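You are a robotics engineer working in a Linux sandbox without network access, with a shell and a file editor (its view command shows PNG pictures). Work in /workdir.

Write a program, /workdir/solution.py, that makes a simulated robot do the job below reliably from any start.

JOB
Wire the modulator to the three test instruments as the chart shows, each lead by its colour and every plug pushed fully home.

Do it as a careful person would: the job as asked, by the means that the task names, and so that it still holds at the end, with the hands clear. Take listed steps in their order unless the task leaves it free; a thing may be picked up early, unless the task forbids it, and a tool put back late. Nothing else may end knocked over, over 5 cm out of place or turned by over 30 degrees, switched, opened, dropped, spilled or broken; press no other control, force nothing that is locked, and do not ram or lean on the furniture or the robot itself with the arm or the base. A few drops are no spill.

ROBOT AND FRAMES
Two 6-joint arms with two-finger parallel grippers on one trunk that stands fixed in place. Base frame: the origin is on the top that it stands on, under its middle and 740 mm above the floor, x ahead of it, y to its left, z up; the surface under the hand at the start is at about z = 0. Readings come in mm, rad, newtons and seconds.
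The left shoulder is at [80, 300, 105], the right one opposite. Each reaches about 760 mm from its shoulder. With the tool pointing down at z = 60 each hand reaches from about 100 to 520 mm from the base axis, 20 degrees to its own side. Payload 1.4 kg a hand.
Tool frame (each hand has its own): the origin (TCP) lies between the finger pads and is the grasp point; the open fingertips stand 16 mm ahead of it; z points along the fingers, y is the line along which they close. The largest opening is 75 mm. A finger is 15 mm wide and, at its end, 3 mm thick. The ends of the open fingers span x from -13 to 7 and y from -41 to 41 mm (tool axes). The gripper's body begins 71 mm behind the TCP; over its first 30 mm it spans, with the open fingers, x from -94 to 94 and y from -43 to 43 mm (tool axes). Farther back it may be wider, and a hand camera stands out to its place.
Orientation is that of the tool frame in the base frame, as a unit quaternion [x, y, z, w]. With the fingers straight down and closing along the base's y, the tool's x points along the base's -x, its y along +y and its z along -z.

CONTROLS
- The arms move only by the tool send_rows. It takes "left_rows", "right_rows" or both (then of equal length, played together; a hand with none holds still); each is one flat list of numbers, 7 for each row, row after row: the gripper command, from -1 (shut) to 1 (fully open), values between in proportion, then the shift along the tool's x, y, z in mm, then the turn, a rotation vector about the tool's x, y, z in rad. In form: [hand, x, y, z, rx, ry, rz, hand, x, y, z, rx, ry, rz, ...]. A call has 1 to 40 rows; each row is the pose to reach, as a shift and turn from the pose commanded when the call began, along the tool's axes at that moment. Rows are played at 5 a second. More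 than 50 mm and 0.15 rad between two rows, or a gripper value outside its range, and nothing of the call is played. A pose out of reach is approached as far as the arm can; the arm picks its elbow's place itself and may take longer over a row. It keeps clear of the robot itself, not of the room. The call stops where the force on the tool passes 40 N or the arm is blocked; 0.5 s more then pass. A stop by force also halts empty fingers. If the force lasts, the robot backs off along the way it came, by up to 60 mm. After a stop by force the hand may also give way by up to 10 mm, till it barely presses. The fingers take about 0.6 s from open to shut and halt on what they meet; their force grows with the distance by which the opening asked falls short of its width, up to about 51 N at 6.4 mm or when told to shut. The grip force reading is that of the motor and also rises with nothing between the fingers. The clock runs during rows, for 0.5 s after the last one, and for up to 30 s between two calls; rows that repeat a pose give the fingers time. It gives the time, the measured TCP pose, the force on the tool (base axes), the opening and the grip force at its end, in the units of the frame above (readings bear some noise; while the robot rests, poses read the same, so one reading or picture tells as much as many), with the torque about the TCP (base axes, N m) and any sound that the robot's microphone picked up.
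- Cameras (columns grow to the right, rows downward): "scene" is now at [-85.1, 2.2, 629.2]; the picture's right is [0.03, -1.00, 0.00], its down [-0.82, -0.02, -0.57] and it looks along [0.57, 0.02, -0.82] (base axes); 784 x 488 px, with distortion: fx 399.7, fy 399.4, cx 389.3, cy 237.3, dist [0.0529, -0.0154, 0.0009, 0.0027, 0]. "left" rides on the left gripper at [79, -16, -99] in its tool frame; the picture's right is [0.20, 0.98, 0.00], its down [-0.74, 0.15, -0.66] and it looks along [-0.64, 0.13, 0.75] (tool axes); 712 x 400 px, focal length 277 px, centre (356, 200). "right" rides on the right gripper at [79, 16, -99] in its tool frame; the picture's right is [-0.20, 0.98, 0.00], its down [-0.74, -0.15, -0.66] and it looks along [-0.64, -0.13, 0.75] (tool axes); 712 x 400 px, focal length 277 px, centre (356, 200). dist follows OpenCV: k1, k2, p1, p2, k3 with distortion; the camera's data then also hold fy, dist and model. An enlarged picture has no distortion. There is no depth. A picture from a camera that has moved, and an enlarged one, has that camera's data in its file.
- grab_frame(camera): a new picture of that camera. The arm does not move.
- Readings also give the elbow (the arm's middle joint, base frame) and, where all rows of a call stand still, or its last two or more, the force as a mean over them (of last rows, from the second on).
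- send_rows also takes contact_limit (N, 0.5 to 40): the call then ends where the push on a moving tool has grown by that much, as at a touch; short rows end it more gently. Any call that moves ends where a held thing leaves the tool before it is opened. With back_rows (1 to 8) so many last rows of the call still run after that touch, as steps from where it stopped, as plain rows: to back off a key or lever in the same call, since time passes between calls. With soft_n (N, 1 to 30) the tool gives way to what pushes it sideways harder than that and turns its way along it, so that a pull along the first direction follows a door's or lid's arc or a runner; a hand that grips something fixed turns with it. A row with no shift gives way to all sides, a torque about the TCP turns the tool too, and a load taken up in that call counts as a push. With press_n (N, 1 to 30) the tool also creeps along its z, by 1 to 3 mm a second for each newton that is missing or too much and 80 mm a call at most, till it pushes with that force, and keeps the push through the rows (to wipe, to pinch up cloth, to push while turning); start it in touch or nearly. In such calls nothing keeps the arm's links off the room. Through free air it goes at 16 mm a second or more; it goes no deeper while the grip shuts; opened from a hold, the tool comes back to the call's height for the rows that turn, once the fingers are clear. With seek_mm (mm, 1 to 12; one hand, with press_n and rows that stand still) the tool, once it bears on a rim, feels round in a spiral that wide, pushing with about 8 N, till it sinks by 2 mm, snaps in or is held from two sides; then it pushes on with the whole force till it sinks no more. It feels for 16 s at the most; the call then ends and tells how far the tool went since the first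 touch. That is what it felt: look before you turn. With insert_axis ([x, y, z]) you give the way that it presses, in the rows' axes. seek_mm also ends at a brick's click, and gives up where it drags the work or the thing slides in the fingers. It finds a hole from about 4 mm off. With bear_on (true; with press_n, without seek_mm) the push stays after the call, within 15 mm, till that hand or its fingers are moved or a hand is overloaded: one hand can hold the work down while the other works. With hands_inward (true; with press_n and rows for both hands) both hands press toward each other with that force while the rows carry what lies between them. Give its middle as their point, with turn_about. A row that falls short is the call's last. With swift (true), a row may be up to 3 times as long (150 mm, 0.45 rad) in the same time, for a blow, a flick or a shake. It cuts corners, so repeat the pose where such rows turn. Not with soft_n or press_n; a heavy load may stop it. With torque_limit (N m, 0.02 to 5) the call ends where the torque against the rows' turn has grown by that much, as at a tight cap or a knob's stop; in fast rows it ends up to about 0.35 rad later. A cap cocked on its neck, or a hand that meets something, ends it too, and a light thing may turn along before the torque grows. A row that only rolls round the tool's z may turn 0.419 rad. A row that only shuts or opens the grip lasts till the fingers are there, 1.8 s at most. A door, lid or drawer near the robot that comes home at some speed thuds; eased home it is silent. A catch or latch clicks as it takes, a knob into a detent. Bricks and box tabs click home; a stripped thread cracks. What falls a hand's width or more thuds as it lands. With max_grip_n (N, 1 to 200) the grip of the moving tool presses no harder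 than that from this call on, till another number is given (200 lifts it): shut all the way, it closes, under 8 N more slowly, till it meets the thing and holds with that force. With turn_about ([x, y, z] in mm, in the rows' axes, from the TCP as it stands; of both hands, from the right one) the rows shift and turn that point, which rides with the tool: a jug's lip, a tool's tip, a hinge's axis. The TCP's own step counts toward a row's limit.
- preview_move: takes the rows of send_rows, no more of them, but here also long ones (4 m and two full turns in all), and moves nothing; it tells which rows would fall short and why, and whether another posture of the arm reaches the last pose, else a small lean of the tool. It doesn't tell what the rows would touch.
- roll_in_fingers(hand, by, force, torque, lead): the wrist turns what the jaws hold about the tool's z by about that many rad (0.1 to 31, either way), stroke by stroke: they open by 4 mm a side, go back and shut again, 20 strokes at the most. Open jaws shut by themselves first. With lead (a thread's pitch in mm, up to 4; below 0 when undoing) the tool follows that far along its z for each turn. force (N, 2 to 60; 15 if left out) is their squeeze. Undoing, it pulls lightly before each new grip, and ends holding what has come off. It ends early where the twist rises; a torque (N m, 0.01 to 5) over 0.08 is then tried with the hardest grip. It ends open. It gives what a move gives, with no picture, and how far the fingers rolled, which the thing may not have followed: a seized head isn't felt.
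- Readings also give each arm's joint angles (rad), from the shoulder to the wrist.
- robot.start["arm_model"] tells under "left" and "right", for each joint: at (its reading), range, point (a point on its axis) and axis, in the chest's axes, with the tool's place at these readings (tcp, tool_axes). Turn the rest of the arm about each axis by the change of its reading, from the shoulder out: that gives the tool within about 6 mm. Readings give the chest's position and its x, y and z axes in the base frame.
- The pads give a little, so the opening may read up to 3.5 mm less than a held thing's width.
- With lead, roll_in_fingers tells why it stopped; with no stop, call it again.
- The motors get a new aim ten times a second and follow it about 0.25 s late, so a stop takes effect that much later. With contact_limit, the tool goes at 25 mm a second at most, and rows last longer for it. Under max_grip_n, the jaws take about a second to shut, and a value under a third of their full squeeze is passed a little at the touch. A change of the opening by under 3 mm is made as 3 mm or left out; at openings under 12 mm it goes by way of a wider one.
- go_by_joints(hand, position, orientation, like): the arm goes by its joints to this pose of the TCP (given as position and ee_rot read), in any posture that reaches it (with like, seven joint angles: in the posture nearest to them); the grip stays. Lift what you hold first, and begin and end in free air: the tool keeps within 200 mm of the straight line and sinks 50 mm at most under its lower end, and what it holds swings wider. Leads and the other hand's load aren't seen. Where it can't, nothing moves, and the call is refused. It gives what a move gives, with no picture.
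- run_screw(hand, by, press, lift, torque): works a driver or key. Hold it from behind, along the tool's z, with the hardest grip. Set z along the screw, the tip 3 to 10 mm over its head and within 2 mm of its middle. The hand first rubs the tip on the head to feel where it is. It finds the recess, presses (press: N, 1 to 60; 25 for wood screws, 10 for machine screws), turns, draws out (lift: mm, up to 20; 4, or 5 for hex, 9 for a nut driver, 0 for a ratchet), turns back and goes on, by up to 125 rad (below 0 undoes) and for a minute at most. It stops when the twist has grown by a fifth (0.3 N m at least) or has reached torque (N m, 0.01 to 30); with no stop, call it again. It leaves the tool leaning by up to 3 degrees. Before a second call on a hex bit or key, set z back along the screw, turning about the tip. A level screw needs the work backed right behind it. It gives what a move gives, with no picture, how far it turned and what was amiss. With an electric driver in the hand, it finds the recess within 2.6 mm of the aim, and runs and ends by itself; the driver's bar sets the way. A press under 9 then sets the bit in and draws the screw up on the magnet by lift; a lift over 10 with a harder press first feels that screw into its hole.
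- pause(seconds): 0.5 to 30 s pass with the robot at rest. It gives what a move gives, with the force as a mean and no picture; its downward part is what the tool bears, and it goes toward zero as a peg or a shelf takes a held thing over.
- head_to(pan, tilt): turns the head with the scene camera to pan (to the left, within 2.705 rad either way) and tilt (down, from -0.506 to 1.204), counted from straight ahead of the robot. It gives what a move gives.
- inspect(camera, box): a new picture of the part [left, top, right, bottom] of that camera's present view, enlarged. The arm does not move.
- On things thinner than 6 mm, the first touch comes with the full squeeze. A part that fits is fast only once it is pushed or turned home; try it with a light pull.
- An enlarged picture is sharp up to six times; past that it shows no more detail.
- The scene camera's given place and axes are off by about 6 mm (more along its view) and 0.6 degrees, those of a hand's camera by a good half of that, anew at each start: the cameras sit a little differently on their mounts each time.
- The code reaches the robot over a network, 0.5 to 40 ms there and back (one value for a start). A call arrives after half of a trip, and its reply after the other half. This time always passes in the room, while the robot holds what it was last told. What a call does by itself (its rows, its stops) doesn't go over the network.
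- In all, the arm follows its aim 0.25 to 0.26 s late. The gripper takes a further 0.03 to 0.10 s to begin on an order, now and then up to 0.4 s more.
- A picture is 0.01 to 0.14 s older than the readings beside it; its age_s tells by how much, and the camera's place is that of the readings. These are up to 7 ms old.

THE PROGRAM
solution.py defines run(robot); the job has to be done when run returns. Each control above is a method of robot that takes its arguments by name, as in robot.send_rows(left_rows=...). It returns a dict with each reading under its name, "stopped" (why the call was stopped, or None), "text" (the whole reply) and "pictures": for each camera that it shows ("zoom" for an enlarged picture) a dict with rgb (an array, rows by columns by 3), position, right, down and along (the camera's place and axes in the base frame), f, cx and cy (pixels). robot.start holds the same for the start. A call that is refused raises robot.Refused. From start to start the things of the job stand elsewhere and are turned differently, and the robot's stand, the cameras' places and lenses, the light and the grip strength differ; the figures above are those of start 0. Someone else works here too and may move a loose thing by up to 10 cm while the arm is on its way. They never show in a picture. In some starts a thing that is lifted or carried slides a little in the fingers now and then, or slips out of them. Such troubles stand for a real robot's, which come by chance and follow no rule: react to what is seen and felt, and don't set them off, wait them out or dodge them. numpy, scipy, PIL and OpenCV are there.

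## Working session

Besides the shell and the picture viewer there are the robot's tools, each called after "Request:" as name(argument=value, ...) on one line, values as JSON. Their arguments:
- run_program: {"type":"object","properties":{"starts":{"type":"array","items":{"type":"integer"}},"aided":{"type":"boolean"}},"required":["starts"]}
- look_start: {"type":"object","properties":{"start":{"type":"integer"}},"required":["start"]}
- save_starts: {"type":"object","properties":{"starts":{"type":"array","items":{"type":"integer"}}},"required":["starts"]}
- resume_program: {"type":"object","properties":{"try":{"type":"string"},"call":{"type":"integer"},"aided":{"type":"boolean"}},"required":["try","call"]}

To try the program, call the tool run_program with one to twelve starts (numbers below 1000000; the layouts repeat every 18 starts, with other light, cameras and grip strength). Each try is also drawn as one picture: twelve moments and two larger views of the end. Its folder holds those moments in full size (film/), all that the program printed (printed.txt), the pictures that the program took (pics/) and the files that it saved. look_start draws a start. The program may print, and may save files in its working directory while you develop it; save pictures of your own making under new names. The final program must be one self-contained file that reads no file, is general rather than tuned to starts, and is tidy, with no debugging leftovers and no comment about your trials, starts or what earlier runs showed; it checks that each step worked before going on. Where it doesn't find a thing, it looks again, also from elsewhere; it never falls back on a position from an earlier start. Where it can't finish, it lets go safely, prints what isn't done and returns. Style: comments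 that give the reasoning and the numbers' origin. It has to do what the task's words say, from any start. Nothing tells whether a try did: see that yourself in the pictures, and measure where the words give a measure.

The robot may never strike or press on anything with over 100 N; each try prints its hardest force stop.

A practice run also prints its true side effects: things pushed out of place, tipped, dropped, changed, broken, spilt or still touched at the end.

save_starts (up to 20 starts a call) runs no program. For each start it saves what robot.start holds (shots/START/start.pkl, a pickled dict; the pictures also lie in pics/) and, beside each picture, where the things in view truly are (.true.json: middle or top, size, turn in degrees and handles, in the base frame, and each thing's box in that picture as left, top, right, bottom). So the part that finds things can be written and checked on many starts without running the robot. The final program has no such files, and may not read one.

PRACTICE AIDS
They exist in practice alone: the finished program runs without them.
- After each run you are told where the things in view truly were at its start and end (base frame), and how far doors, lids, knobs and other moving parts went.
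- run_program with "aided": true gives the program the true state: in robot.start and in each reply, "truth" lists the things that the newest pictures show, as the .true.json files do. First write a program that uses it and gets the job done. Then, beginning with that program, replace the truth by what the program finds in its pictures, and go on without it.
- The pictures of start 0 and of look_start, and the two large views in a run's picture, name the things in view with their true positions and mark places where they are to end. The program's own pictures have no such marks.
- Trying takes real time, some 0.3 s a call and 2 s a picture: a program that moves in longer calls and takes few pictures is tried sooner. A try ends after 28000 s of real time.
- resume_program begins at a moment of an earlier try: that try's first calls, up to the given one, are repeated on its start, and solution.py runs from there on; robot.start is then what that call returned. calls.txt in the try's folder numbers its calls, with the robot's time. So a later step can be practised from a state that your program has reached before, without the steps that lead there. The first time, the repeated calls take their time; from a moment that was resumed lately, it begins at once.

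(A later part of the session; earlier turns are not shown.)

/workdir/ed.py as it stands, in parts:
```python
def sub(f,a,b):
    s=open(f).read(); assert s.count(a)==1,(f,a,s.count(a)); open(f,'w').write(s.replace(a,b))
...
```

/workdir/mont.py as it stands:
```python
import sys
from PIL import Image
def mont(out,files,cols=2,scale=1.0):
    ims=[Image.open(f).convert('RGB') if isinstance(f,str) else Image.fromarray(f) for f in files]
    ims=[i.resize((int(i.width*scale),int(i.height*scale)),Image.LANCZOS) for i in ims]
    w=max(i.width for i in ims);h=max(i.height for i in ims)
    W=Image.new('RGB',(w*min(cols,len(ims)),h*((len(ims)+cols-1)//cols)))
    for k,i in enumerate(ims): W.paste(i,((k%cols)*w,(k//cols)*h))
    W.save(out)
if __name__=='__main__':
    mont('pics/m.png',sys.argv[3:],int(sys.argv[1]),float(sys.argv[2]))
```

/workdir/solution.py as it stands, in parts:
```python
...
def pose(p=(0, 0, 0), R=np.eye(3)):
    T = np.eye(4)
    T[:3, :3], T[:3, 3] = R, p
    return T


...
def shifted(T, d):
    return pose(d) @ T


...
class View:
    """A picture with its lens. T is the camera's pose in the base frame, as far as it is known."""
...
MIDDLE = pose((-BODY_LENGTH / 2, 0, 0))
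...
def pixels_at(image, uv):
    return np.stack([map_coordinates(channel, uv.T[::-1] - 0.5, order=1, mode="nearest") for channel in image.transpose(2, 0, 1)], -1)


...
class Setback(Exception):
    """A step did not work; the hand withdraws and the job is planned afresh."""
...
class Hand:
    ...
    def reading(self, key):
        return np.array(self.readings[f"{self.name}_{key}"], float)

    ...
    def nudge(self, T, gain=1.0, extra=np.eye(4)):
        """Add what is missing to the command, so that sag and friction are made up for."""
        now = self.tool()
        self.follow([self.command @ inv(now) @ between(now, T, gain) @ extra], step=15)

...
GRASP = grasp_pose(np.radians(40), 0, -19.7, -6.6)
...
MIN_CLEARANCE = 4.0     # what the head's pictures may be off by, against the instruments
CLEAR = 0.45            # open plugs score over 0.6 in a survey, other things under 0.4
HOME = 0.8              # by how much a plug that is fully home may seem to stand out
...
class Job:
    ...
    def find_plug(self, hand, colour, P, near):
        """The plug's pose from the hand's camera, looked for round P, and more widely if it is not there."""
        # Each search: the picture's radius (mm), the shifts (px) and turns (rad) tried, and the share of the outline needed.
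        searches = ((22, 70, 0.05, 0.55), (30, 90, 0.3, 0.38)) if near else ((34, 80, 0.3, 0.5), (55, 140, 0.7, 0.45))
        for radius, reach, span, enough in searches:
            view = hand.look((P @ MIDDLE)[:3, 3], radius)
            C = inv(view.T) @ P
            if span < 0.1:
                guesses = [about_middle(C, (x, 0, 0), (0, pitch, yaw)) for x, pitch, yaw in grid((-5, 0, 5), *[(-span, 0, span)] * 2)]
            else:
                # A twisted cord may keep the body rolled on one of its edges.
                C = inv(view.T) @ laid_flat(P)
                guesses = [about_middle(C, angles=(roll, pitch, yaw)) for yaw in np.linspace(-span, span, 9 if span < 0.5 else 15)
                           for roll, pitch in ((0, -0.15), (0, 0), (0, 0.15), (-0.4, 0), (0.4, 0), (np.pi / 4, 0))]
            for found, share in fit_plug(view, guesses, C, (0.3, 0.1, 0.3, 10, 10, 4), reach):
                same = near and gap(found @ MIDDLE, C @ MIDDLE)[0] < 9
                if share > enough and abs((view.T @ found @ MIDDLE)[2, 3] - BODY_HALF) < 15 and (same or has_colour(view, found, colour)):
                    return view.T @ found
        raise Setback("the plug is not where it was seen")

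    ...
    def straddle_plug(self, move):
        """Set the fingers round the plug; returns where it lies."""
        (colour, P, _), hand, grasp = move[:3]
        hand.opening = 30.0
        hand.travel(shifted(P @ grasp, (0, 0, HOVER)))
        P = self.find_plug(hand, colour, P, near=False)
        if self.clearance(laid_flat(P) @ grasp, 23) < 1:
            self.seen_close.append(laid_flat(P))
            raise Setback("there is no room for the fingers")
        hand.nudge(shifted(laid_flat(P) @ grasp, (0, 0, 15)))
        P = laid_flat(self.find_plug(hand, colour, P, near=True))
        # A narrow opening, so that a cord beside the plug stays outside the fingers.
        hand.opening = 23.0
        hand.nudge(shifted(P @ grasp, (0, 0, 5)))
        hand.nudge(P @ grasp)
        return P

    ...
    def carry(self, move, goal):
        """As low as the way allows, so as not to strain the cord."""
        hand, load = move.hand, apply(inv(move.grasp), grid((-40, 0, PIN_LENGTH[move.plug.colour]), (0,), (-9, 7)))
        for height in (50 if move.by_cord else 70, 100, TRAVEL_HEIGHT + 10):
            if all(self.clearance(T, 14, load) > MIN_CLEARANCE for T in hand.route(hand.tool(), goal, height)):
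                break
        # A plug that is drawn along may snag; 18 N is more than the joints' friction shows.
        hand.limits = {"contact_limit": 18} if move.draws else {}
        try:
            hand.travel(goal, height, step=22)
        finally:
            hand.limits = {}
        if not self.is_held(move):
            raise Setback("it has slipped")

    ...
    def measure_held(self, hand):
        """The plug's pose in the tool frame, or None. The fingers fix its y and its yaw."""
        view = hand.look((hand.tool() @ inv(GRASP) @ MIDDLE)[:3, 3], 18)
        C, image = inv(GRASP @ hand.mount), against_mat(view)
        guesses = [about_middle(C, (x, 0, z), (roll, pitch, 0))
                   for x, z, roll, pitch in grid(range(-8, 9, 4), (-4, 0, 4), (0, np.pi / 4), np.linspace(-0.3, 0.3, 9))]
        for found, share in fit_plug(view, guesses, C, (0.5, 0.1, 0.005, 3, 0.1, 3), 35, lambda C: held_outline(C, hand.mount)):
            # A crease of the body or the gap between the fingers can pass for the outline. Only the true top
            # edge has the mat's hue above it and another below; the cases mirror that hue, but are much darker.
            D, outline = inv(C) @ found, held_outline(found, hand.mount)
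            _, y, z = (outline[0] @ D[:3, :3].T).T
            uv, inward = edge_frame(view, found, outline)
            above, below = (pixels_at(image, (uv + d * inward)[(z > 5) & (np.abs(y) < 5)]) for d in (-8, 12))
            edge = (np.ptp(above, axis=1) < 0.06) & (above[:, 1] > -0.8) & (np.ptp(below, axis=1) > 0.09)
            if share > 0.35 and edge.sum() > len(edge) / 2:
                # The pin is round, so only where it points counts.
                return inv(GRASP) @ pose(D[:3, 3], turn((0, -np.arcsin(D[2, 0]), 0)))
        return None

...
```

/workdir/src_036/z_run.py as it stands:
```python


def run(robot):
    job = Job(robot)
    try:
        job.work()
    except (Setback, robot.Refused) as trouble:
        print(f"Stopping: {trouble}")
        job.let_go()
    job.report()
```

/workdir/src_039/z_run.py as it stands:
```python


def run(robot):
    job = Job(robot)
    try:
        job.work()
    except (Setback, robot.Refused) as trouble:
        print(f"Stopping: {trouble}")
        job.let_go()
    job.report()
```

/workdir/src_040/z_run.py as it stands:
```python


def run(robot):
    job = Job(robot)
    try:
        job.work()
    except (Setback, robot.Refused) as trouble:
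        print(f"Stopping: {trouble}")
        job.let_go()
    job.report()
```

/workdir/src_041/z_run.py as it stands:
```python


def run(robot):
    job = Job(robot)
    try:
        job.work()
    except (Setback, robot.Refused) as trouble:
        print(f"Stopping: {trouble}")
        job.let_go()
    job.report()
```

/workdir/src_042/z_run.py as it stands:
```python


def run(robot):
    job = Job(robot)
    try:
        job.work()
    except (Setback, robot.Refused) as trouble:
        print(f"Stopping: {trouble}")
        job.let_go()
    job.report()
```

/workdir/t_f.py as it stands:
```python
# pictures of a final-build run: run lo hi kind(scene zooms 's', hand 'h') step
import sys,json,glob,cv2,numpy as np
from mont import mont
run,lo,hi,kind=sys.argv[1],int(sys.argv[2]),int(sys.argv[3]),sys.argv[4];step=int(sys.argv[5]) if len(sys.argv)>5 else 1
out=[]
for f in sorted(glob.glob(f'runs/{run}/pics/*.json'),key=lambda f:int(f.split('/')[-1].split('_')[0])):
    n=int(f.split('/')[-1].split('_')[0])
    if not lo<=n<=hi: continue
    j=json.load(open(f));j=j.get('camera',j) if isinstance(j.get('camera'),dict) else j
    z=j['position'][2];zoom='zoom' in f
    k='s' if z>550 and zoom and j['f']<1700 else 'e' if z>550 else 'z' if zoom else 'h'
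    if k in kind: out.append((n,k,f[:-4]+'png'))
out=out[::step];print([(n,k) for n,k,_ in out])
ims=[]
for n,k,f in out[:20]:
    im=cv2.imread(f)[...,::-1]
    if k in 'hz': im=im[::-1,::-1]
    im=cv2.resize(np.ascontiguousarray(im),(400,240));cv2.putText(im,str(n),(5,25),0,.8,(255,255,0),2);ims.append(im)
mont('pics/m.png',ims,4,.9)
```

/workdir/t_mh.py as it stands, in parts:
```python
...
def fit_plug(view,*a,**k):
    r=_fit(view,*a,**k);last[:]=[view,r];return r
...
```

```bash
cd /workdir && python - <<'EOF'
from ed import *
sub(J,"""            above, below = (pixels_at(image, (uv + d * inward)[(z > 5) & (np.abs(y) < 5)]) for d in (-8, 12))
""","""            pin = 120 * max(0, D[2, 0] - 0.1)       # px of it that show above that edge: some 20 with the nose 0.28 rad up
            above, below = (pixels_at(image, (uv + d * inward)[(z > 5) & (np.abs(y) < 5)]) for d in (-8 - pin, 12))
""")
sub(J,"np.linspace(-0.3, 0.3, 9))]","np.linspace(-0.45, 0.3, 11))]")
sub(J,"""            for found, share in fit_plug(view, guesses, C, (0.3, 0.1, 0.3, 10, 10, 4), reach):
""","""            fits = fit_plug(view, guesses, C, (0.3, 0.1, 0.3, 10, 10, 4), reach)
            if near:
                # A dark plug and its shadow can pass for one that lies deeper, but its height is known to about 2 mm by now.
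                fits.sort(key=lambda fit: 0.02 * max(2, abs((view.T @ (fit[0] - C) @ MIDDLE)[2, 3])) - fit[1])
            for found, share in fits:
""")
sub(J,"((22, 70, 0.05, 0.55), (30","((22, 70, 0.05, 0.5), (30")
sub(J,"""        hand.opening = 23.0
        hand.nudge(shifted(P @ grasp, (0, 0, 5)))
""","""        hand.opening, force = 23.0, hand.reading("contact_force")[2]
        hand.nudge(shifted(P @ grasp, (0, 0, 5)))
        if hand.reading("contact_force")[2] - force > FRICTION:
            raise Setback("the fingers meet something on the way down")
""")
sub(J,"""        # A plug that is drawn along may snag; 18 N is more than the joints' friction shows.
        hand.limits = {"contact_limit": 18} if move.draws else {}""","""        # A plug that is drawn along may snag.
        hand.limits = {"contact_limit": FRICTION} if move.draws else {}""")
sub(J,"""CLEAR = 0.45 ""","""FRICTION = 18           # N: more than the joints' friction shows in the force reading
CLEAR = 0.45 """)
EOF
cat src/[a-g]_*.py src/z_run.py > solution.py; head -5 t_plan.py; python t_mh.py 043_start333:679,683,742,859,861,863 043_start337:442,444,494 | grep -v '^   '; python t_fp2.py | grep -v '^  \|^$'; cat t_held.py | head -30
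```

```text
# offline planning test on a logged survey
import sys,time
exec(open('t_lib.py').read())
class Fake:
    class Refused(Exception): pass
679 None
683 None
742 None
859 None
861 (array([-1.12,  0.02,  5.73]), array([ 0.  , -0.27,  0.  ]))
863 (array([-1.72,  0.07,  5.9 ]), array([ 0. , -0.3,  0. ]))
442 (array([ 0.17, -0.16,  2.63]), array([ 0.  , -0.29,  0.  ]))
444 (array([ 0.12, -0.15,  2.64]), array([ 0.  , -0.29,  0.  ]))
494 (array([ 0.07, -0.09,  2.01]), array([ 0.  , -0.26,  0.  ]))
row [397.1 -28.9   0. ]
mount 0.5892857142857143 [-3.1  1.4  0.7] [-0. -0. -0.]
657 [  0.    0.   -0.   -0.    0.1  -0.  -13.2   0.4  -4.1]
survey [ 214.  -418.2    7. ]
hover [ 207.4 -436.8    1.9]
near [ 206.2 -434.6    4.2]
721 [  0.    0.   -0.   -0.    0.1  -0.  -13.1   0.4  -3.6]
survey [ 214.5 -387.     7. ]
hover [ 208.6 -399.     4.6]
near [ 208.9 -401.8    4.1]
741 [  0.    0.   -0.   -0.    0.1  -0.  -13.1   0.4  -3.6]
survey [ 214.1 -386.6    7. ]
hover [ 209.2 -399.8    4.2]
near [ 208.4 -399.9    4.7]
exec(open('t_plug.py').read().split("if __name__")[0]+open('src/x_common.py').read())
L=[l for l in pickle.load(open('runs/011_start1/log.pkl','rb')) if l['tag']=='held']
ims=[]
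for l in L:
    v=V(l);C0=inv(l['mount'])@inv(GRASP);im=not_mat(v)
    C,good,seen=fit_outline(v,im,plug_outline,C0,C0,(.02,.08,.015,3,.7,3),(30,20,12,8,5,3),.01,(-20,0,0))
    print(show(inv(C0)@C),good.mean());ims.append(draw(v,C,good)[::-1,::-1])
mont('pics/m.png',ims,2,.8)
```

```bash
cd /workdir && nproc && cat > t_rg.py <<'EOF'
import glob,pickle,numpy as np,cv2,importlib.util,types
from multiprocessing import Pool
cv2.setNumThreads(1)
def load(f):
    s=importlib.util.spec_from_file_location(f[:-3],f);m=importlib.util.module_from_spec(s);s.loader.exec_module(m);return m
O,N=load('solution_042.py'),load('solution.py')
np.set_printoptions(suppress=True,precision=2,linewidth=160)
def V(M,l):
    v=M.View.__new__(M.View);v.rgb=cv2.imdecode(l['png'],1).astype(np.float32);v.size=np.array(v.rgb.shape[1::-1]);v.f,v.centre,v.T,v.dist=l['f'],l['centre'],l['T'],l['dist'];return v
def one(d):
    out=[];L=pickle.load(open(d,'rb'));prev=None;n=0
    for i,l in enumerate(L):
        if l['tag']=='tile': prev=None
        if l['tag']=='held':
            r=[];n+=1
            for M in (O,N):
                h=types.SimpleNamespace(look=lambda *a:V(M,l),tool=lambda:np.eye(4),mount=l['mount'])
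                x=M.Job.measure_held(None,h);r.append(None if x is None else (M.GRASP@x@M.pose((12,0,0)))[[0,2,2],[3,3,0]])
            if (r[0] is None)!=(r[1] is None) or r[0] is not None and (abs(r[0]-r[1])>(1.2,.4,.05)).any(): out.append(f"held {d[5:17]} {l['n']} {l['name']} {r[0]} {r[1]}")
        if l['tag']=='find':
            near=prev is not None and l['T'][2,3]<prev-20
            if prev is None: prev=l['T'][2,3]
            if near:
                fits=list(l['fits']);C=l['prior'];mid=lambda C:(l['T']@C@N.MIDDLE)[:3,3]
                b=min(fits,key=lambda f:0.02*max(2,abs((mid(f[0])-mid(C))[2]))-f[1])
                if np.linalg.norm(mid(b[0])-mid(fits[0][0]))>1.5: out.append(f"near {d[5:17]} {l['n']} {l['name']} old {fits[0][1]:.2f} {mid(fits[0][0])-mid(C)} new {b[1]:.2f} {mid(b[0])-mid(C)}")
                if .5<fits[0][1]<=.55 and L[i+1]['tag']=='find':
                    m=L[i+1];out.append(f"half {d[5:17]} {l['n']} {l['name']} {fits[0][1]:.2f} {mid(fits[0][0])-mid(C)} then {m['share']:.2f} {(m['T']@m['C']@N.MIDDLE)[:3,3]-mid(C)}")
    return n,out
D=[d for d in sorted(glob.glob('runs/0[34]*_start*/log.pkl')) if d>'runs/035']
with Pool(4) as p: R=p.map(one,D)
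print(sum(n for n,_ in R))
for s in sorted(sum((o for _,o in R),[])): print(s)
EOF
OMP_NUM_THREADS=1 OPENBLAS_NUM_THREADS=1 timeout 560 python t_rg.py
```

```text
2
352
half 038_start249 766 black 0.51 [-0.21  1.72  1.63] then 0.60 [-1.18 -3.68 -5.81]
half 038_start257 420 black 0.53 [-0.09  0.82  2.63] then 0.66 [-1.59 -3.3  -4.45]
half 039_start268 445 black 0.53 [-1.01 -3.44 -3.06] then 0.81 [-1.16  2.59  2.33]
half 040_start304 61 red 0.53 [-1.16 -0.71 -1.07] then 0.86 [-0.98 -4.07 -4.56]
near 038_start249 767 black old 0.60 [-1.18 -3.68 -5.81] new 0.58 [-0.03  0.92  1.44]
near 038_start256 517 black old 0.57 [-1.21  3.84  3.06] new 0.56 [-0.57 -1.92  1.2 ]
near 038_start257 421 black old 0.66 [-1.59 -3.3  -4.45] new 0.63 [0.04 2.93 2.9 ]
near 039_start268 445 black old 0.53 [-1.01 -3.44 -3.06] new 0.52 [-0.91 -1.7  -0.23]
near 040_start275 487 black old 0.69 [-2.82  5.83  3.58] new 0.69 [-2.07  4.31  2.59]
```

```bash
cd /workdir && python - <<'EOF'
from ed import *
sub(J,"((22, 70, 0.05, 0.5), (30","((22, 70, 0.05, 0.55), (30")
EOF
cat src/[a-g]_*.py src/z_run.py > solution.py; python t_fp2.py | grep 'hover\|near'; cp solution.py solution_046.py; cp -r src src_046; diff solution_042.py solution.py; awk 'length>140' solution.py
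```

```text
hover [ 207.4 -436.8    1.9]
near [ 205.6 -434.8    2.2]
hover [ 208.6 -399.     4.6]
near [ 209.1 -403.     3.6]
hover [ 209.2 -399.8    4.2]
near [ 208.4 -399.9    4.7]
1065a1066
> FRICTION = 18           # N: more than the joints' friction shows in the force reading
1557c1558,1562
<             for found, share in fit_plug(view, guesses, C, (0.3, 0.1, 0.3, 10, 10, 4), reach):
---
>             fits = fit_plug(view, guesses, C, (0.3, 0.1, 0.3, 10, 10, 4), reach)
>             if near:
>                 # A dark plug and its shadow can pass for one that lies deeper, but its height is known to about 2 mm by now.
>                 fits.sort(key=lambda fit: 0.02 * max(2, abs((view.T @ (fit[0] - C) @ MIDDLE)[2, 3])) - fit[1])
>             for found, share in fits:
1588c1593
<         hand.opening = 23.0
---
>         hand.opening, force = 23.0, hand.reading("contact_force")[2]
1589a1595,1596
>         if hand.reading("contact_force")[2] - force > FRICTION:
>             raise Setback("the fingers meet something on the way down")
1614,1615c1621,1622
<         # A plug that is drawn along may snag; 18 N is more than the joints' friction shows.
<         hand.limits = {"contact_limit": 18} if move.draws else {}
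---
>         # A plug that is drawn along may snag.
>         hand.limits = {"contact_limit": FRICTION} if move.draws else {}
1635c1642
<                    for x, z, roll, pitch in grid(range(-8, 9, 4), (-4, 0, 4), (0, np.pi / 4), np.linspace(-0.3, 0.3, 9))]
---
>                    for x, z, roll, pitch in grid(range(-8, 9, 4), (-4, 0, 4), (0, np.pi / 4), np.linspace(-0.45, 0.3, 11))]
1642c1649,1650
<             above, below = (pixels_at(image, (uv + d * inward)[(z > 5) & (np.abs(y) < 5)]) for d in (-8, 12))
---
>             pin = 120 * max(0, D[2, 0] - 0.1)       # px of it that show above that edge: some 20 with the nose 0.28 rad up
>             above, below = (pixels_at(image, (uv + d * inward)[(z > 5) & (np.abs(y) < 5)]) for d in (-8 - pin, 12))
```

Request:
run_program(starts=[347,351,355,358,339,341,342,343,344,345,348,349])

```text
start 347: the program ran to its end; ended at 547 s after 517 calls; force stops 0; side effects: none; picture: runs/046_start347/film.png
truly, at the start (base frame, mm): yellow lead middle [286.0, 85.0, 4.0]; yellow plug middle [258.0, 319.0, 7.0], turned -2.0 degrees; yellow plug middle [368.0, -131.0, 7.0], turned -139.0 degrees; white lead middle [159.0, 15.0, 3.0]; white plug middle [190.0, 248.0, 7.0], turned -23.0 degrees; white plug middle [167.0, -220.0, 7.0], turned -163.0 degrees; red lead middle [310.0, 0.0, 3.0]; red plug middle [298.0, 232.0, 7.0], turned -10.0 degrees; red plug middle [357.0, -224.0, 7.0], turned -147.0 degrees; black lead middle [220.0, -17.0, 3.0]; black plug middle [238.0, 215.0, 7.0], turned -20.0 degrees; black plug middle [238.0, -248.0, 7.0], turned -160.0 degrees; reject tray middle [345.0, 415.0, 14.0], turned -90.0 degrees; red thumb nut middle [278.0, 542.0, 110.0], turned -90.0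 degrees; spacer sleeve middle [278.0, 542.0, 85.0], turned -90.0 degrees; charger middle [310.0, 600.0, 56.0], turned -90.0 degrees
truly, at the end (base frame, mm): yellow lead middle [268.0, 138.0, 18.0]; yellow plug middle [388.0, 232.0, 40.0], turned -91.0 degrees; yellow plug middle [388.0, 53.0, 40.0], turned -90.0 degrees; white lead middle [263.0, 131.0, 19.0]; white plug middle [388.0, 176.0, 40.0], turned -90.0 degrees; white plug middle [388.0, 95.0, 40.0], turned -90.0 degrees; red lead middle [269.0, -85.0, 18.0]; red plug middle [386.0, 11.0, 40.0], turned -90.0 degrees; red plug middle [386.0, -153.0, 40.0], turned -90.0 degrees; black lead middle [270.0, -134.0, 21.0]; black plug middle [386.0, -31.0, 40.0], turned -90.0 degrees; black plug middle [386.0, -234.0, 40.0], turned -90.0 degrees; red thumb nut middle [278.0, 542.0, 110.0], turned -90.0 degrees; spacer sleeve middle [278.0, 542.0, 85.0], turned -90.0 degrees; new capacitor middle [230.0, 450.0, 29.0], turned -90.0 degrees; slotted guard middle [278.0, 600.0, 95.0], turned -90.0 degrees
The yellow lead is in.
The white lead is in.
The red lead is in.
The black lead is in.

start 351: the program ran to its end; ended at 659 s after 662 calls; force stops 1, the hardest at 46 N; side effects: none; picture: runs/046_start351/film.png
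truly, at the start (base frame, mm): yellow lead middle [261.0, -61.0, 3.0]; yellow plug middle [304.0, 167.0, 7.0], turned -32.0 degrees; yellow plug middle [281.0, -295.0, 7.0], turned -160.0 degrees; white lead middle [99.0, 85.0, 4.0]; white plug middle [154.0, 313.0, 7.0], turned -26.0 degrees; white plug middle [95.0, -146.0, 7.0], turned -158.0 degrees; red lead middle [254.0, 65.0, 4.0]; red plug middle [294.0, 293.0, 7.0], turned -22.0 degrees; red plug middle [242.0, -162.0, 7.0], turned -159.0 degrees; black lead middle [117.0, -3.0, 3.0]; black plug middle [-19.0, 138.0, 10.0], turned -77.0 degrees; black plug middle [174.0, -225.0, 8.0], turned -72.0 degrees; reject tray middle [295.0, 465.0, 14.0], turned -90.0 degrees; wiring chart middle [550.0, -52.0, 133.0], turned -89.0 degrees; new capacitor middle [180.0, 500.0, 29.0], turned -90.0 degrees; capacitor holder middle [180.0, 500.0, 6.0], turned -90.0 degrees
truly, at the end (base frame, mm): yellow lead middle [219.0, 186.0, 17.0]; yellow plug middle [338.0, 282.0, 40.0], turned -90.0 degrees; yellow plug middle [338.0, 103.0, 40.0], turned -90.0 degrees; white lead middle [215.0, 170.0, 20.0]; white plug middle [338.0, 226.0, 40.0], turned -91.0 degrees; white plug middle [338.0, 145.0, 40.0], turned -90.0 degrees; red lead middle [217.0, -23.0, 20.0]; red plug middle [336.0, 61.0, 40.0], turned -90.0 degrees; red plug middle [336.0, -103.0, 40.0], turned -90.0 degrees; black lead middle [219.0, -83.0, 22.0]; black plug middle [336.0, 19.0, 40.0], turned -53.0 degrees; black plug middle [336.0, -184.0, 41.0], turned 152.0 degrees; red thumb nut middle [228.0, 592.0, 110.0], turned -90.0 degrees; spacer sleeve middle [228.0, 592.0, 85.0], turned -90.0 degrees; reject tray middle [295.0, 465.0, 14.0],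 turned -90.0 degrees; new capacitor middle [180.0, 500.0, 29.0], turned -90.0 degrees
The black plug: stopped in row 2 (right hand): the force on the tool passed its limit at 46 N (the readings are from after the stop); the commanded pose is now the measured one
The yellow lead is in.
The white lead is in.
The red lead is in.
The black lead is in.

start 355: the program ran to its end; ended at 576 s after 538 calls; force stops 0; side effects: none; picture: runs/046_start355/film.png
truly, at the start (base frame, mm): yellow lead middle [364.0, 96.0, 3.0]; yellow plug middle [363.0, 331.0, 7.0], turned -15.0 degrees; yellow plug middle [403.0, -136.0, 7.0], turned -155.0 degrees; white lead middle [198.0, 28.0, 3.0]; white plug middle [223.0, 262.0, 7.0], turned -21.0 degrees; white plug middle [211.0, -207.0, 7.0], turned -162.0 degrees; red lead middle [338.0, 21.0, 3.0]; red plug middle [362.0, 252.0, 7.0], turned -22.0 degrees; red plug middle [351.0, -212.0, 7.0], turned -162.0 degrees; black lead middle [247.0, 124.0, 3.0]; black plug middle [278.0, 355.0, 7.0], turned -23.0 degrees; black plug middle [252.0, -108.0, 7.0], turned -163.0 degrees; reject tray middle [395.0, 465.0, 14.0], turned -90.0 degrees; new capacitor middle [280.0, 500.0, 29.0], turned -90.0 degrees; capacitor holder middle [280.0, 500.0, 6.0], turned -90.0 degrees; red thumb nut middle [328.0, 592.0, 110.0], turned -90.0 degrees
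truly, at the end (base frame, mm): yellow lead middle [319.0, 180.0, 18.0]; yellow plug middle [438.0, 282.0, 40.0], turned -90.0 degrees; yellow plug middle [438.0, 103.0, 40.0], turned -90.0 degrees; white lead middle [313.0, 189.0, 19.0]; white plug middle [438.0, 226.0, 40.0], turned -90.0 degrees; white plug middle [438.0, 145.0, 40.0], turned -90.0 degrees; red lead middle [318.0, -33.0, 18.0]; red plug middle [436.0, 61.0, 40.0], turned -90.0 degrees; red plug middle [436.0, -103.0, 40.0], turned -90.0 degrees; black lead middle [320.0, -84.0, 20.0]; black plug middle [436.0, 19.0, 40.0], turned -90.0 degrees; black plug middle [436.0, -184.0, 40.0], turned -90.0 degrees; red thumb nut middle [328.0, 592.0, 110.0], turned -90.0 degrees; new capacitor middle [280.0, 500.0, 29.0], turned -90.0 degrees; spacer sleeve middle [328.0, 592.0, 85.0], turned -90.0 degrees; capacitor holder middle [280.0, 500.0, 6.0], turned -90.0 degrees
The yellow lead is in.
The white lead is in.
The red lead is in.
The black lead is in.

start 358: the program ran to its end; ended at 858 s after 940 calls; force stops 1, the hardest at 40 N; side effects: none; picture: runs/046_start358/film.png
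truly, at the start (base frame, mm): yellow lead middle [271.0, 6.0, 4.0]; yellow plug middle [238.0, 236.0, 8.0], turned -100.0 degrees; yellow plug middle [265.0, -220.0, 8.0], turned -111.0 degrees; white lead middle [235.0, 1.0, 4.0]; white plug middle [310.0, 223.0, 7.0], turned -32.0 degrees; white plug middle [189.0, -229.0, 7.0], turned -176.0 degrees; red lead middle [330.0, -138.0, 3.0]; red plug middle [388.0, 87.0, 7.0], turned -30.0 degrees; red plug middle [308.0, -370.0, 7.0], turned -171.0 degrees; black lead middle [236.0, -77.0, 3.0]; black plug middle [249.0, 145.0, 7.0], turned -35.0 degrees; black plug middle [261.0, -306.0, 7.0], turned -159.0 degrees; reject tray middle [395.0, 365.0, 14.0], turned -90.0 degrees; new capacitor middle [280.0, 400.0, 29.0], turned -90.0 degrees; capacitor holder middle [280.0, 400.0, 6.0], turned -90.0 degrees; spacer sleeve middle [328.0, 492.0, 85.0], turned -90.0 degrees
truly, at the end (base frame, mm): yellow lead middle [341.0, 66.0, 18.0]; yellow plug middle [414.0, 65.0, 8.0], turned 106.0 degrees; yellow plug middle [438.0, 182.0, 40.0], turned 90.0 degrees; white lead middle [330.0, 48.0, 21.0]; white plug middle [438.0, 45.0, 40.0], turned -90.0 degrees; white plug middle [438.0, 126.0, 40.0], turned -91.0 degrees; red lead middle [318.0, -136.0, 19.0]; red plug middle [436.0, -39.0, 40.0], turned -90.0 degrees; red plug middle [436.0, -203.0, 40.0], turned -90.0 degrees; black lead middle [320.0, -188.0, 19.0]; black plug middle [436.0, -81.0, 40.0], turned -90.0 degrees; black plug middle [436.0, -284.0, 40.0], turned -90.0 degrees; red thumb nut middle [328.0, 492.0, 110.0], turned -90.0 degrees; spacer sleeve middle [328.0, 492.0, 85.0], turned -90.0 degrees; slotted guard middle [328.0, 550.0, 95.0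], turned -90.0 degrees; new capacitor middle [280.0, 400.0, 29.0], turned -90.0 degrees
The yellow plug: the fingers meet something on the way down
The black plug: the arm does not get to its place
The black plug: the arm does not get to its place
The black plug: stopped in row 3 (left hand): the force on the tool passed its limit at 40 N (the readings are from after the stop); the commanded pose is now the measured one
Not done: no yellow plug in socket [4], counted from the left.
The white lead is in.
The red lead is in.
The black lead is in.

start 339: the program ran to its end; ended at 618 s after 597 calls; force stops 0; side effects: none; picture: runs/046_start339/film.png
truly, at the start (base frame, mm): yellow lead middle [262.0, -135.0, 4.0]; yellow plug middle [218.0, 87.0, 7.0], turned -20.0 degrees; yellow plug middle [362.0, -349.0, 7.0], turned -144.0 degrees; white lead middle [152.0, -68.0, 3.0]; white plug middle [182.0, 165.0, 7.0], turned -23.0 degrees; white plug middle [159.0, -303.0, 7.0], turned -163.0 degrees; red lead middle [289.0, -24.0, 4.0]; red plug middle [318.0, 203.0, 7.0], turned -24.0 degrees; red plug middle [290.0, -252.0, 7.0], turned -155.0 degrees; black lead middle [238.0, 19.0, 3.0]; black plug middle [271.0, 247.0, 7.0], turned -11.0 degrees; black plug middle [236.0, -206.0, 7.0], turned -157.0 degrees; reject tray middle [345.0, 415.0, 14.0], turned -90.0 degrees; red thumb nut middle [278.0, 542.0, 110.0], turned -90.0 degrees; spacer sleeve middle [278.0, 542.0, 85.0], turned -90.0 degrees; wiring chart middle [602.0, -47.0, 133.0], turned -90.0 degrees
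truly, at the end (base frame, mm): yellow lead middle [309.0, 89.0, 24.0]; yellow plug middle [388.0, 53.0, 40.0], turned -89.0 degrees; yellow plug middle [388.0, 232.0, 40.0], turned -89.0 degrees; white lead middle [267.0, 142.0, 22.0]; white plug middle [388.0, 95.0, 40.0], turned -90.0 degrees; white plug middle [388.0, 176.0, 40.0], turned -90.0 degrees; red lead middle [267.0, -76.0, 19.0]; red plug middle [386.0, 11.0, 40.0], turned -90.0 degrees; red plug middle [386.0, -153.0, 40.0], turned -90.0 degrees; black lead middle [271.0, -135.0, 18.0]; black plug middle [386.0, -31.0, 40.0], turned -90.0 degrees; black plug middle [386.0, -234.0, 40.0], turned -90.0 degrees; red thumb nut middle [278.0, 542.0, 110.0], turned -90.0 degrees; spacer sleeve middle [278.0, 542.0, 85.0], turned -90.0 degrees; new capacitor middle [230.0, 450.0, 29.0], turned -90.0 degrees; slotted guard middle [278.0, 600.0, 95.0], turned -90.0 degrees
The white cord: it has slipped
The yellow lead is in.
The white lead is in.
The red lead is in.
The black lead is in.

start 341: the program ran to its end; ended at 473 s after 461 calls; force stops 0; side effects: none; picture: runs/046_start341/film.png
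truly, at the start (base frame, mm): yellow lead middle [252.0, 41.0, 3.0]; yellow plug middle [247.0, 276.0, 7.0], turned -13.0 degrees; yellow plug middle [301.0, -190.0, 7.0], turned -157.0 degrees; white lead middle [251.0, 32.0, 4.0]; white plug middle [333.0, 252.0, 7.0], turned -25.0 degrees; white plug middle [224.0, -191.0, 7.0], turned -159.0 degrees; red lead middle [371.0, -55.0, 3.0]; red plug middle [387.0, 177.0, 7.0], turned -19.0 degrees; red plug middle [393.0, -287.0, 7.0], turned -159.0 degrees; black lead middle [227.0, -36.0, 3.0]; black plug middle [216.0, 196.0, 7.0], turned -14.0 degrees; black plug middle [280.0, -264.0, 7.0], turned -157.0 degrees; reject tray middle [395.0, 415.0, 14.0], turned -90.0 degrees; capacitor holder middle [280.0, 450.0, 6.0], turned -90.0 degrees; slotted guard middle [328.0, 600.0, 95.0], turned -90.0 degrees; regulator board middle [328.0, 600.0, 79.0], turned -90.0 degrees
truly, at the end (base frame, mm): yellow lead middle [321.0, 128.0, 17.0]; yellow plug middle [438.0, 232.0, 40.0], turned -90.0 degrees; yellow plug middle [438.0, 53.0, 40.0], turned -90.0 degrees; white lead middle [313.0, 139.0, 19.0]; white plug middle [438.0, 176.0, 40.0], turned -90.0 degrees; white plug middle [438.0, 95.0, 40.0], turned -90.0 degrees; red lead middle [318.0, -81.0, 19.0]; red plug middle [436.0, 11.0, 40.0], turned -90.0 degrees; red plug middle [436.0, -153.0, 40.0], turned -90.0 degrees; black lead middle [320.0, -135.0, 19.0]; black plug middle [436.0, -31.0, 40.0], turned -90.0 degrees; black plug middle [436.0, -234.0, 40.0], turned -90.0 degrees; spacer sleeve middle [328.0, 542.0, 85.0], turned -90.0 degrees; new capacitor middle [280.0, 450.0, 29.0], turned -90.0 degrees; slotted guard middle [328.0, 600.0,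 95.0], turned -90.0 degrees; capacitor holder middle [280.0, 450.0, 6.0], turned -90.0 degrees
The yellow lead is in.
The white lead is in.
The red lead is in.
The black lead is in.

start 342: the program ran to its end; ended at 584 s after 531 calls; force stops 0; side effects: none; picture: runs/046_start342/film.png
truly, at the start (base frame, mm): yellow lead middle [322.0, -64.0, 3.0]; yellow plug middle [400.0, 158.0, 7.0], turned -34.0 degrees; yellow plug middle [280.0, -293.0, 7.0], turned -172.0 degrees; white lead middle [178.0, 93.0, 3.0]; white plug middle [249.0, 317.0, 7.0], turned -33.0 degrees; white plug middle [145.0, -140.0, 7.0], turned -173.0 degrees; red lead middle [326.0, 89.0, 3.0]; red plug middle [360.0, 318.0, 7.0], turned -22.0 degrees; red plug middle [361.0, -131.0, 7.0], turned -143.0 degrees; black lead middle [290.0, -24.0, 4.0]; black plug middle [280.0, 208.0, 7.0], turned -14.0 degrees; black plug middle [332.0, -255.0, 7.0], turned -159.0 degrees; reject tray middle [395.0, 465.0, 14.0], turned -90.0 degrees; capacitor holder middle [280.0, 500.0, 6.0], turned -90.0 degrees; red thumb nut middle [328.0, 592.0, 110.0], turned -90.0 degrees; spacer sleeve middle [328.0, 592.0, 85.0], turned -90.0 degrees
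truly, at the end (base frame, mm): yellow lead middle [318.0, 185.0, 18.0]; yellow plug middle [438.0, 282.0, 40.0], turned -90.0 degrees; yellow plug middle [438.0, 103.0, 40.0], turned -90.0 degrees; white lead middle [313.0, 190.0, 20.0]; white plug middle [438.0, 226.0, 40.0], turned -90.0 degrees; white plug middle [438.0, 145.0, 40.0], turned -90.0 degrees; red lead middle [324.0, 5.0, 28.0]; red plug middle [436.0, -103.0, 40.0], turned -90.0 degrees; red plug middle [436.0, 61.0, 40.0], turned -91.0 degrees; black lead middle [321.0, -83.0, 18.0]; black plug middle [436.0, 19.0, 40.0], turned -90.0 degrees; black plug middle [436.0, -184.0, 40.0], turned -90.0 degrees; red thumb nut middle [328.0, 592.0, 110.0], turned -90.0 degrees; new capacitor middle [280.0, 500.0, 29.0], turned -90.0 degrees; spacer sleeve middle [328.0, 592.0, 85.0], turned -90.0 degrees; reject tray middle [395.0, 465.0, 14.0], turned -90.0 degrees
The yellow lead is in.
The white lead is in.
The red lead is in.
The black lead is in.

start 343: the program ran to its end; ended at 571 s after 565 calls; force stops 0; side effects: none; picture: runs/046_start343/film.png
truly, at the start (base frame, mm): yellow lead middle [305.0, 103.0, 3.0]; yellow plug middle [332.0, 337.0, 7.0], turned -22.0 degrees; yellow plug middle [317.0, -131.0, 7.0], turned -162.0 degrees; white lead middle [175.0, 120.0, 3.0]; white plug middle [197.0, 354.0, 7.0], turned -21.0 degrees; white plug middle [191.0, -114.0, 7.0], turned -161.0 degrees; red lead middle [345.0, 10.0, 3.0]; red plug middle [361.0, 243.0, 7.0], turned -19.0 degrees; red plug middle [366.0, -221.0, 7.0], turned -159.0 degrees; black lead middle [230.0, 41.0, 3.0]; black plug middle [232.0, 273.0, 7.0], turned -16.0 degrees; black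 plug middle [265.0, -189.0, 7.0], turned -156.0 degrees; reject tray middle [395.0, 465.0, 14.0], turned -90.0 degrees; capacitor holder middle [280.0, 500.0, 6.0], turned -90.0 degrees; red thumb nut middle [328.0, 592.0, 110.0], turned -90.0 degrees; spacer sleeve middle [328.0, 592.0, 85.0], turned -90.0 degrees
truly, at the end (base frame, mm): yellow lead middle [318.0, 186.0, 18.0]; yellow plug middle [438.0, 282.0, 40.0], turned -90.0 degrees; yellow plug middle [438.0, 103.0, 40.0], turned -90.0 degrees; white lead middle [313.0, 190.0, 20.0]; white plug middle [438.0, 226.0, 40.0], turned -90.0 degrees; white plug middle [438.0, 145.0, 40.0], turned -90.0 degrees; red lead middle [319.0, -5.0, 25.0]; red plug middle [436.0, -103.0, 40.0], turned -90.0 degrees; red plug middle [436.0, 61.0, 40.0], turned -91.0 degrees; black lead middle [329.0, -98.0, 19.0]; black plug middle [436.0, 19.0, 40.0], turned -90.0 degrees; black plug middle [436.0, -184.0, 40.0], turned -90.0 degrees; red thumb nut middle [328.0, 592.0, 110.0], turned -90.0 degrees; new capacitor middle [280.0, 500.0, 29.0], turned -90.0 degrees; spacer sleeve middle [328.0, 592.0, 85.0], turned -90.0 degrees; capacitor holder middle [280.0, 500.0, 6.0], turned -90.0 degrees
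The yellow lead is in.
The white lead is in.
The red lead is in.
The black lead is in.

start 344: the program ran to its end; ended at 623 s after 563 calls; force stops 0; side effects: none; picture: runs/046_start344/film.png
truly, at the start (base frame, mm): yellow lead middle [255.0, -18.0, 4.0]; yellow plug middle [275.0, 216.0, 7.0], turned -17.0 degrees; yellow plug middle [276.0, -251.0, 7.0], turned -160.0 degrees; white lead middle [141.0, -33.0, 3.0]; white plug middle [173.0, 200.0, 7.0], turned -23.0 degrees; white plug middle [148.0, -268.0, 7.0], turned -163.0 degrees; red lead middle [309.0, -96.0, 3.0]; red plug middle [305.0, 137.0, 7.0], turned -14.0 degrees; red plug middle [350.0, -325.0, 7.0], turned -155.0 degrees; black lead middle [253.0, 13.0, 3.0]; black plug middle [220.0, 239.0, 7.0], turned -15.0 degrees; black plug middle [334.0, -206.0, 7.0], turned -148.0 degrees; reject tray middle [345.0, 415.0, 14.0], turned -90.0 degrees; red thumb nut middle [278.0, 542.0, 110.0], turned -90.0 degrees; spacer sleeve middle [278.0, 542.0, 85.0], turned -90.0 degrees; slotted guard middle [278.0, 600.0, 95.0], turned -90.0 degrees
truly, at the end (base frame, mm): yellow lead middle [269.0, 155.0, 24.0]; yellow plug middle [388.0, 53.0, 40.0], turned -90.0 degrees; yellow plug middle [388.0, 232.0, 40.0], turned -90.0 degrees; white lead middle [264.0, 135.0, 30.0]; white plug middle [388.0, 95.0, 40.0], turned -90.0 degrees; white plug middle [388.0, 176.0, 40.0], turned -91.0 degrees; red lead middle [267.0, -74.0, 18.0]; red plug middle [386.0, 11.0, 40.0], turned -90.0 degrees; red plug middle [386.0, -153.0, 40.0], turned -90.0 degrees; black lead middle [271.0, -137.0, 18.0]; black plug middle [386.0, -31.0, 40.0], turned -90.0 degrees; black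 plug middle [386.0, -234.0, 40.0], turned -90.0 degrees; red thumb nut middle [278.0, 542.0, 110.0], turned -90.0 degrees; spacer sleeve middle [278.0, 542.0, 85.0], turned -90.0 degrees; new capacitor middle [230.0, 450.0, 29.0], turned -90.0 degrees; slotted guard middle [278.0, 600.0, 95.0], turned -90.0 degrees
The white cord: the fingers did not close on it alone
The yellow lead is in.
The white lead is in.
The red lead is in.
The black lead is in.

start 345: the program ran to its end; ended at 628 s after 555 calls; force stops 0; side effects: none; picture: runs/046_start345/film.png
truly, at the start (base frame, mm): yellow lead middle [386.0, -128.0, 3.0]; yellow plug middle [406.0, 106.0, 7.0], turned -20.0 degrees; yellow plug middle [404.0, -363.0, 7.0], turned -160.0 degrees; white lead middle [348.0, 10.0, 4.0]; white plug middle [325.0, 244.0, 7.0], turned -6.0 degrees; white plug middle [405.0, -219.0, 7.0], turned -152.0 degrees; red lead middle [364.0, -53.0, 4.0]; red plug middle [372.0, 178.0, 7.0], turned -11.0 degrees; red plug middle [394.0, -271.0, 9.0], turned -138.0 degrees; black lead middle [234.0, -63.0, 3.0]; black plug middle [244.0, 169.0, 7.0], turned -18.0 degrees; black plug middle [261.0, -294.0, 7.0], turned -158.0 degrees; reject tray middle [395.0, 365.0, 14.0], turned -90.0 degrees; new capacitor middle [280.0, 400.0, 29.0], turned -90.0 degrees; capacitor holder middle [280.0, 400.0, 6.0], turned -90.0 degrees; spacer sleeve middle [328.0, 492.0, 85.0], turned -90.0 degrees
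truly, at the end (base frame, mm): yellow lead middle [323.0, 104.0, 24.0]; yellow plug middle [438.0, 3.0, 40.0], turned -90.0 degrees; yellow plug middle [438.0, 182.0, 40.0], turned -90.0 degrees; white lead middle [331.0, 114.0, 32.0]; white plug middle [438.0, 126.0, 40.0], turned 48.0 degrees; white plug middle [438.0, 45.0, 40.0], turned -90.0 degrees; red lead middle [323.0, -148.0, 20.0]; red plug middle [436.0, -39.0, 40.0], turned -90.0 degrees; red plug middle [436.0, -203.0, 40.0], turned -90.0 degrees; black lead middle [321.0, -183.0, 19.0]; black plug middle [436.0, -81.0, 40.0], turned -90.0 degrees; black plug middle [436.0, -284.0, 40.0], turned -90.0 degrees; red thumb nut middle [328.0, 492.0, 110.0], turned -90.0 degrees; spacer sleeve middle [328.0, 492.0, 85.0], turned -90.0 degrees; slotted guard middle [328.0, 550.0, 95.0], turned -90.0 degrees; new capacitor middle [280.0, 400.0, 29.0], turned -90.0 degrees
The yellow lead is in.
The white lead is in.
The red lead is in.
The black lead is in.

start 348: the program ran to its end; ended at 539 s after 492 calls; force stops 0; side effects: none; picture: runs/046_start348/film.png
truly, at the start (base frame, mm): yellow lead middle [308.0, 100.0, 3.0]; yellow plug middle [316.0, 334.0, 7.0], turned -19.0 degrees; yellow plug middle [336.0, -135.0, 7.0], turned -164.0 degrees; white lead middle [147.0, 107.0, 3.0]; white plug middle [213.0, 333.0, 7.0], turned -31.0 degrees; white plug middle [119.0, -126.0, 7.0], turned -172.0 degrees; red lead middle [287.0, -2.0, 3.0]; red plug middle [281.0, 225.0, 7.0], turned -26.0 degrees; red plug middle [356.0, -225.0, 7.0], turned -152.0 degrees; black lead middle [225.0, -50.0, 3.0]; black plug middle [207.0, 182.0, 7.0], turned -11.0 degrees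; black plug middle [279.0, -276.0, 7.0], turned -151.0 degrees; reject tray middle [345.0, 465.0, 14.0], turned -90.0 degrees; new capacitor middle [230.0, 500.0, 29.0], turned -90.0 degrees; capacitor holder middle [230.0, 500.0, 6.0], turned -90.0 degrees; red thumb nut middle [278.0, 592.0, 110.0], turned -90.0 degrees
truly, at the end (base frame, mm): yellow lead middle [268.0, 184.0, 18.0]; yellow plug middle [388.0, 282.0, 40.0], turned -90.0 degrees; yellow plug middle [388.0, 103.0, 40.0], turned -90.0 degrees; white lead middle [263.0, 190.0, 19.0]; white plug middle [388.0, 226.0, 40.0], turned -90.0 degrees; white plug middle [388.0, 145.0, 40.0], turned -90.0 degrees; red lead middle [274.0, -48.0, 20.0]; red plug middle [386.0, 61.0, 40.0], turned -90.0 degrees; red plug middle [386.0, -103.0, 40.0], turned -90.0 degrees; black lead middle [270.0, -85.0, 19.0]; black plug middle [386.0, 19.0, 40.0], turned -90.0 degrees; black plug middle [386.0, -184.0, 40.0], turned -90.0 degrees; red thumb nut middle [278.0, 592.0, 110.0], turned -90.0 degrees; new capacitor middle [230.0, 500.0, 29.0], turned -90.0 degrees; spacer sleeve middle [278.0, 592.0, 85.0], turned -90.0 degrees; reject tray middle [345.0, 465.0, 14.0], turned -90.0 degrees
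The yellow lead is in.
The white lead is in.
The red lead is in.
The black lead is in.

start 349: the program ran to its end; ended at 661 s after 703 calls; force stops 0; side effects: none; picture: runs/046_start349/film.png
truly, at the start (base frame, mm): yellow lead middle [303.0, -104.0, 3.0]; yellow plug middle [343.0, 128.0, 7.0], turned -25.0 degrees; yellow plug middle [301.0, -339.0, 7.0], turned -165.0 degrees; white lead middle [160.0, -91.0, 4.0]; white plug middle [160.0, 143.0, 7.0], turned -18.0 degrees; white plug middle [195.0, -322.0, 7.0], turned -154.0 degrees; red lead middle [315.0, 74.0, 3.0]; red plug middle [360.0, 302.0, 7.0], turned -26.0 degrees; red plug middle [307.0, -159.0, 7.0], turned -166.0 degrees; black lead middle [168.0, 59.0, 3.0]; black plug middle [231.0, 280.0, 7.0], turned -29.0 degrees; black plug middle [136.0, -161.0, 7.0], turned -158.0 degrees; reject tray middle [345.0, 415.0, 14.0], turned -90.0 degrees; red thumb nut middle [278.0, 542.0, 110.0], turned -90.0 degrees; spacer sleeve middle [278.0, 542.0, 85.0], turned -90.0 degrees; charger middle [310.0, 600.0, 56.0], turned -90.0 degrees
truly, at the end (base frame, mm): yellow lead middle [276.0, 170.0, 24.0]; yellow plug middle [388.0, 53.0, 40.0], turned -90.0 degrees; yellow plug middle [388.0, 232.0, 40.0], turned -90.0 degrees; white lead middle [310.0, 175.0, 20.0]; white plug middle [388.0, 95.0, 40.0], turned -90.0 degrees; white plug middle [388.0, 176.0, 40.0], turned -90.0 degrees; red lead middle [267.0, -70.0, 19.0]; red plug middle [386.0, 11.0, 40.0], turned -90.0 degrees; red plug middle [386.0, -153.0, 40.0], turned -91.0 degrees; black lead middle [271.0, -136.0, 19.0]; black plug middle [386.0, -31.0, 40.0], turned -90.0 degrees; black plug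 middle [386.0, -234.0, 40.0], turned -90.0 degrees; red thumb nut middle [278.0, 542.0, 110.0], turned -90.0 degrees; spacer sleeve middle [278.0, 542.0, 85.0], turned -90.0 degrees; new capacitor middle [230.0, 450.0, 29.0], turned -90.0 degrees; slotted guard middle [278.0, 600.0, 95.0], turned -90.0 degrees
The yellow lead is in.
The white lead is in.
The red lead is in.
The black lead is in.
```

```bash
cd /workdir && python t_f.py 046_start358 20 2000 s | cut -c1-900; cat t_pl.py t_tv.py
```

```text
[(47, 's'), (48, 's'), (80, 's'), (81, 's'), (112, 's'), (113, 's'), (184, 's'), (185, 's'), (224, 's'), (225, 's'), (291, 's'), (292, 's'), (323, 's'), (324, 's'), (345, 's'), (346, 's'), (375, 's'), (376, 's'), (423, 's'), (424, 's'), (461, 's'), (462, 's'), (506, 's'), (507, 's'), (560, 's'), (561, 's'), (639, 's'), (640, 's'), (686, 's'), (687, 's'), (736, 's'), (737, 's'), (740, 's'), (741, 's'), (769, 's'), (770, 's'), (823, 's'), (824, 's'), (866, 's'), (867, 's'), (916, 's'), (917, 's'), (927, 's'), (928, 's'), (958, 's'), (959, 's'), (987, 's'), (988, 's')]
# planned move on cached states, drawn
exec(open('t_tv.py').read().split("if __name__=='__main__':\n    ims")[0])
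from multiprocessing import Pool
def one(c):
    run,n=c;job,sv=state(run,n)
    sv.near={colour: ramp(blur(share, 6), 0.02, 0.25) for colour, share in sv.shares.items()}
    hm=''
    t=time.process_time();m=job.best_move(sv);t=time.process_time()-t;im=top(sv)
    if m:
        p=job.flat(m.plug.pose@MIDDLE)[0];g=job.flat(m.spot@MIDDLE)[0] if m.spot is not None else 1j*SOCKET_Y[m.socket]-10
        cv2.arrowedLine(im,tuple(px(p)),tuple(px(g)),(0,255,255),2,tipLength=.05)
    im=np.ascontiguousarray(im[:350,90:]);cv2.putText(im,f"{run.split('start')[1]}:{n}",(5,340),0,1,(0,255,255),2)
    return f"{run[-3:]}:{n} {t:.1f}s {tell(m,job)} {hm}",im
if __name__=='__main__':
    with Pool(2) as P: R=P.map(one,list(cases(sys.argv[1:])))
    print('; '.join(r[0] for r in R));mont('pics/m.png',[r[1] for r in R],4,.44)
# top views: run:n,n,n ...
exec(open('t_re.py').read())
import pickle
os.makedirs('cache',exist_ok=True)
def state(run,n):
    f=f'cache/{run}_{n}.pkl'
    if not os.path.exists(f):
        for m,job,sv in states(run):
            if m==n:
                s=sv();pickle.dump((job.row,job.plugged,{k:[h.name for h in v] for k,v in job.serves.items()},{k:(v.astype(np.float32) if isinstance(v,np.ndarray) and v.dtype==float and v.size>99 else v) for k,v in s.__dict__.items()}),open(f,'wb'));break
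    row,plugged,serves,d=pickle.load(open(f,'rb'));job=parked(run);job.row,job.plugged=row,plugged
    job.serves={k:[h for h in job.hands if h.name in v] for k,v in serves.items()};s=Survey.__new__(Survey);s.__dict__.update(d);return job,s
def cases(args):
    for a in args:
        run,ns=a.split(':');run=os.path.basename(glob.glob(f'runs/{run}' if 'start' in run else f'runs/*start{run}')[-1])
        for n in ns.split(','): yield run,int(n)
if __name__=='__main__':
    ims=[]
    for run,n in cases(sys.argv[1:]):
        job,sv=state(run,n);im=top(sv)[:350,90:];im=np.ascontiguousarray(im);cv2.putText(im,f"{run.split('start')[1]}:{n}",(5,30),0,1,(0,255,255),2);ims.append(im)
    mont('pics/m.png',ims,3,.58)
```

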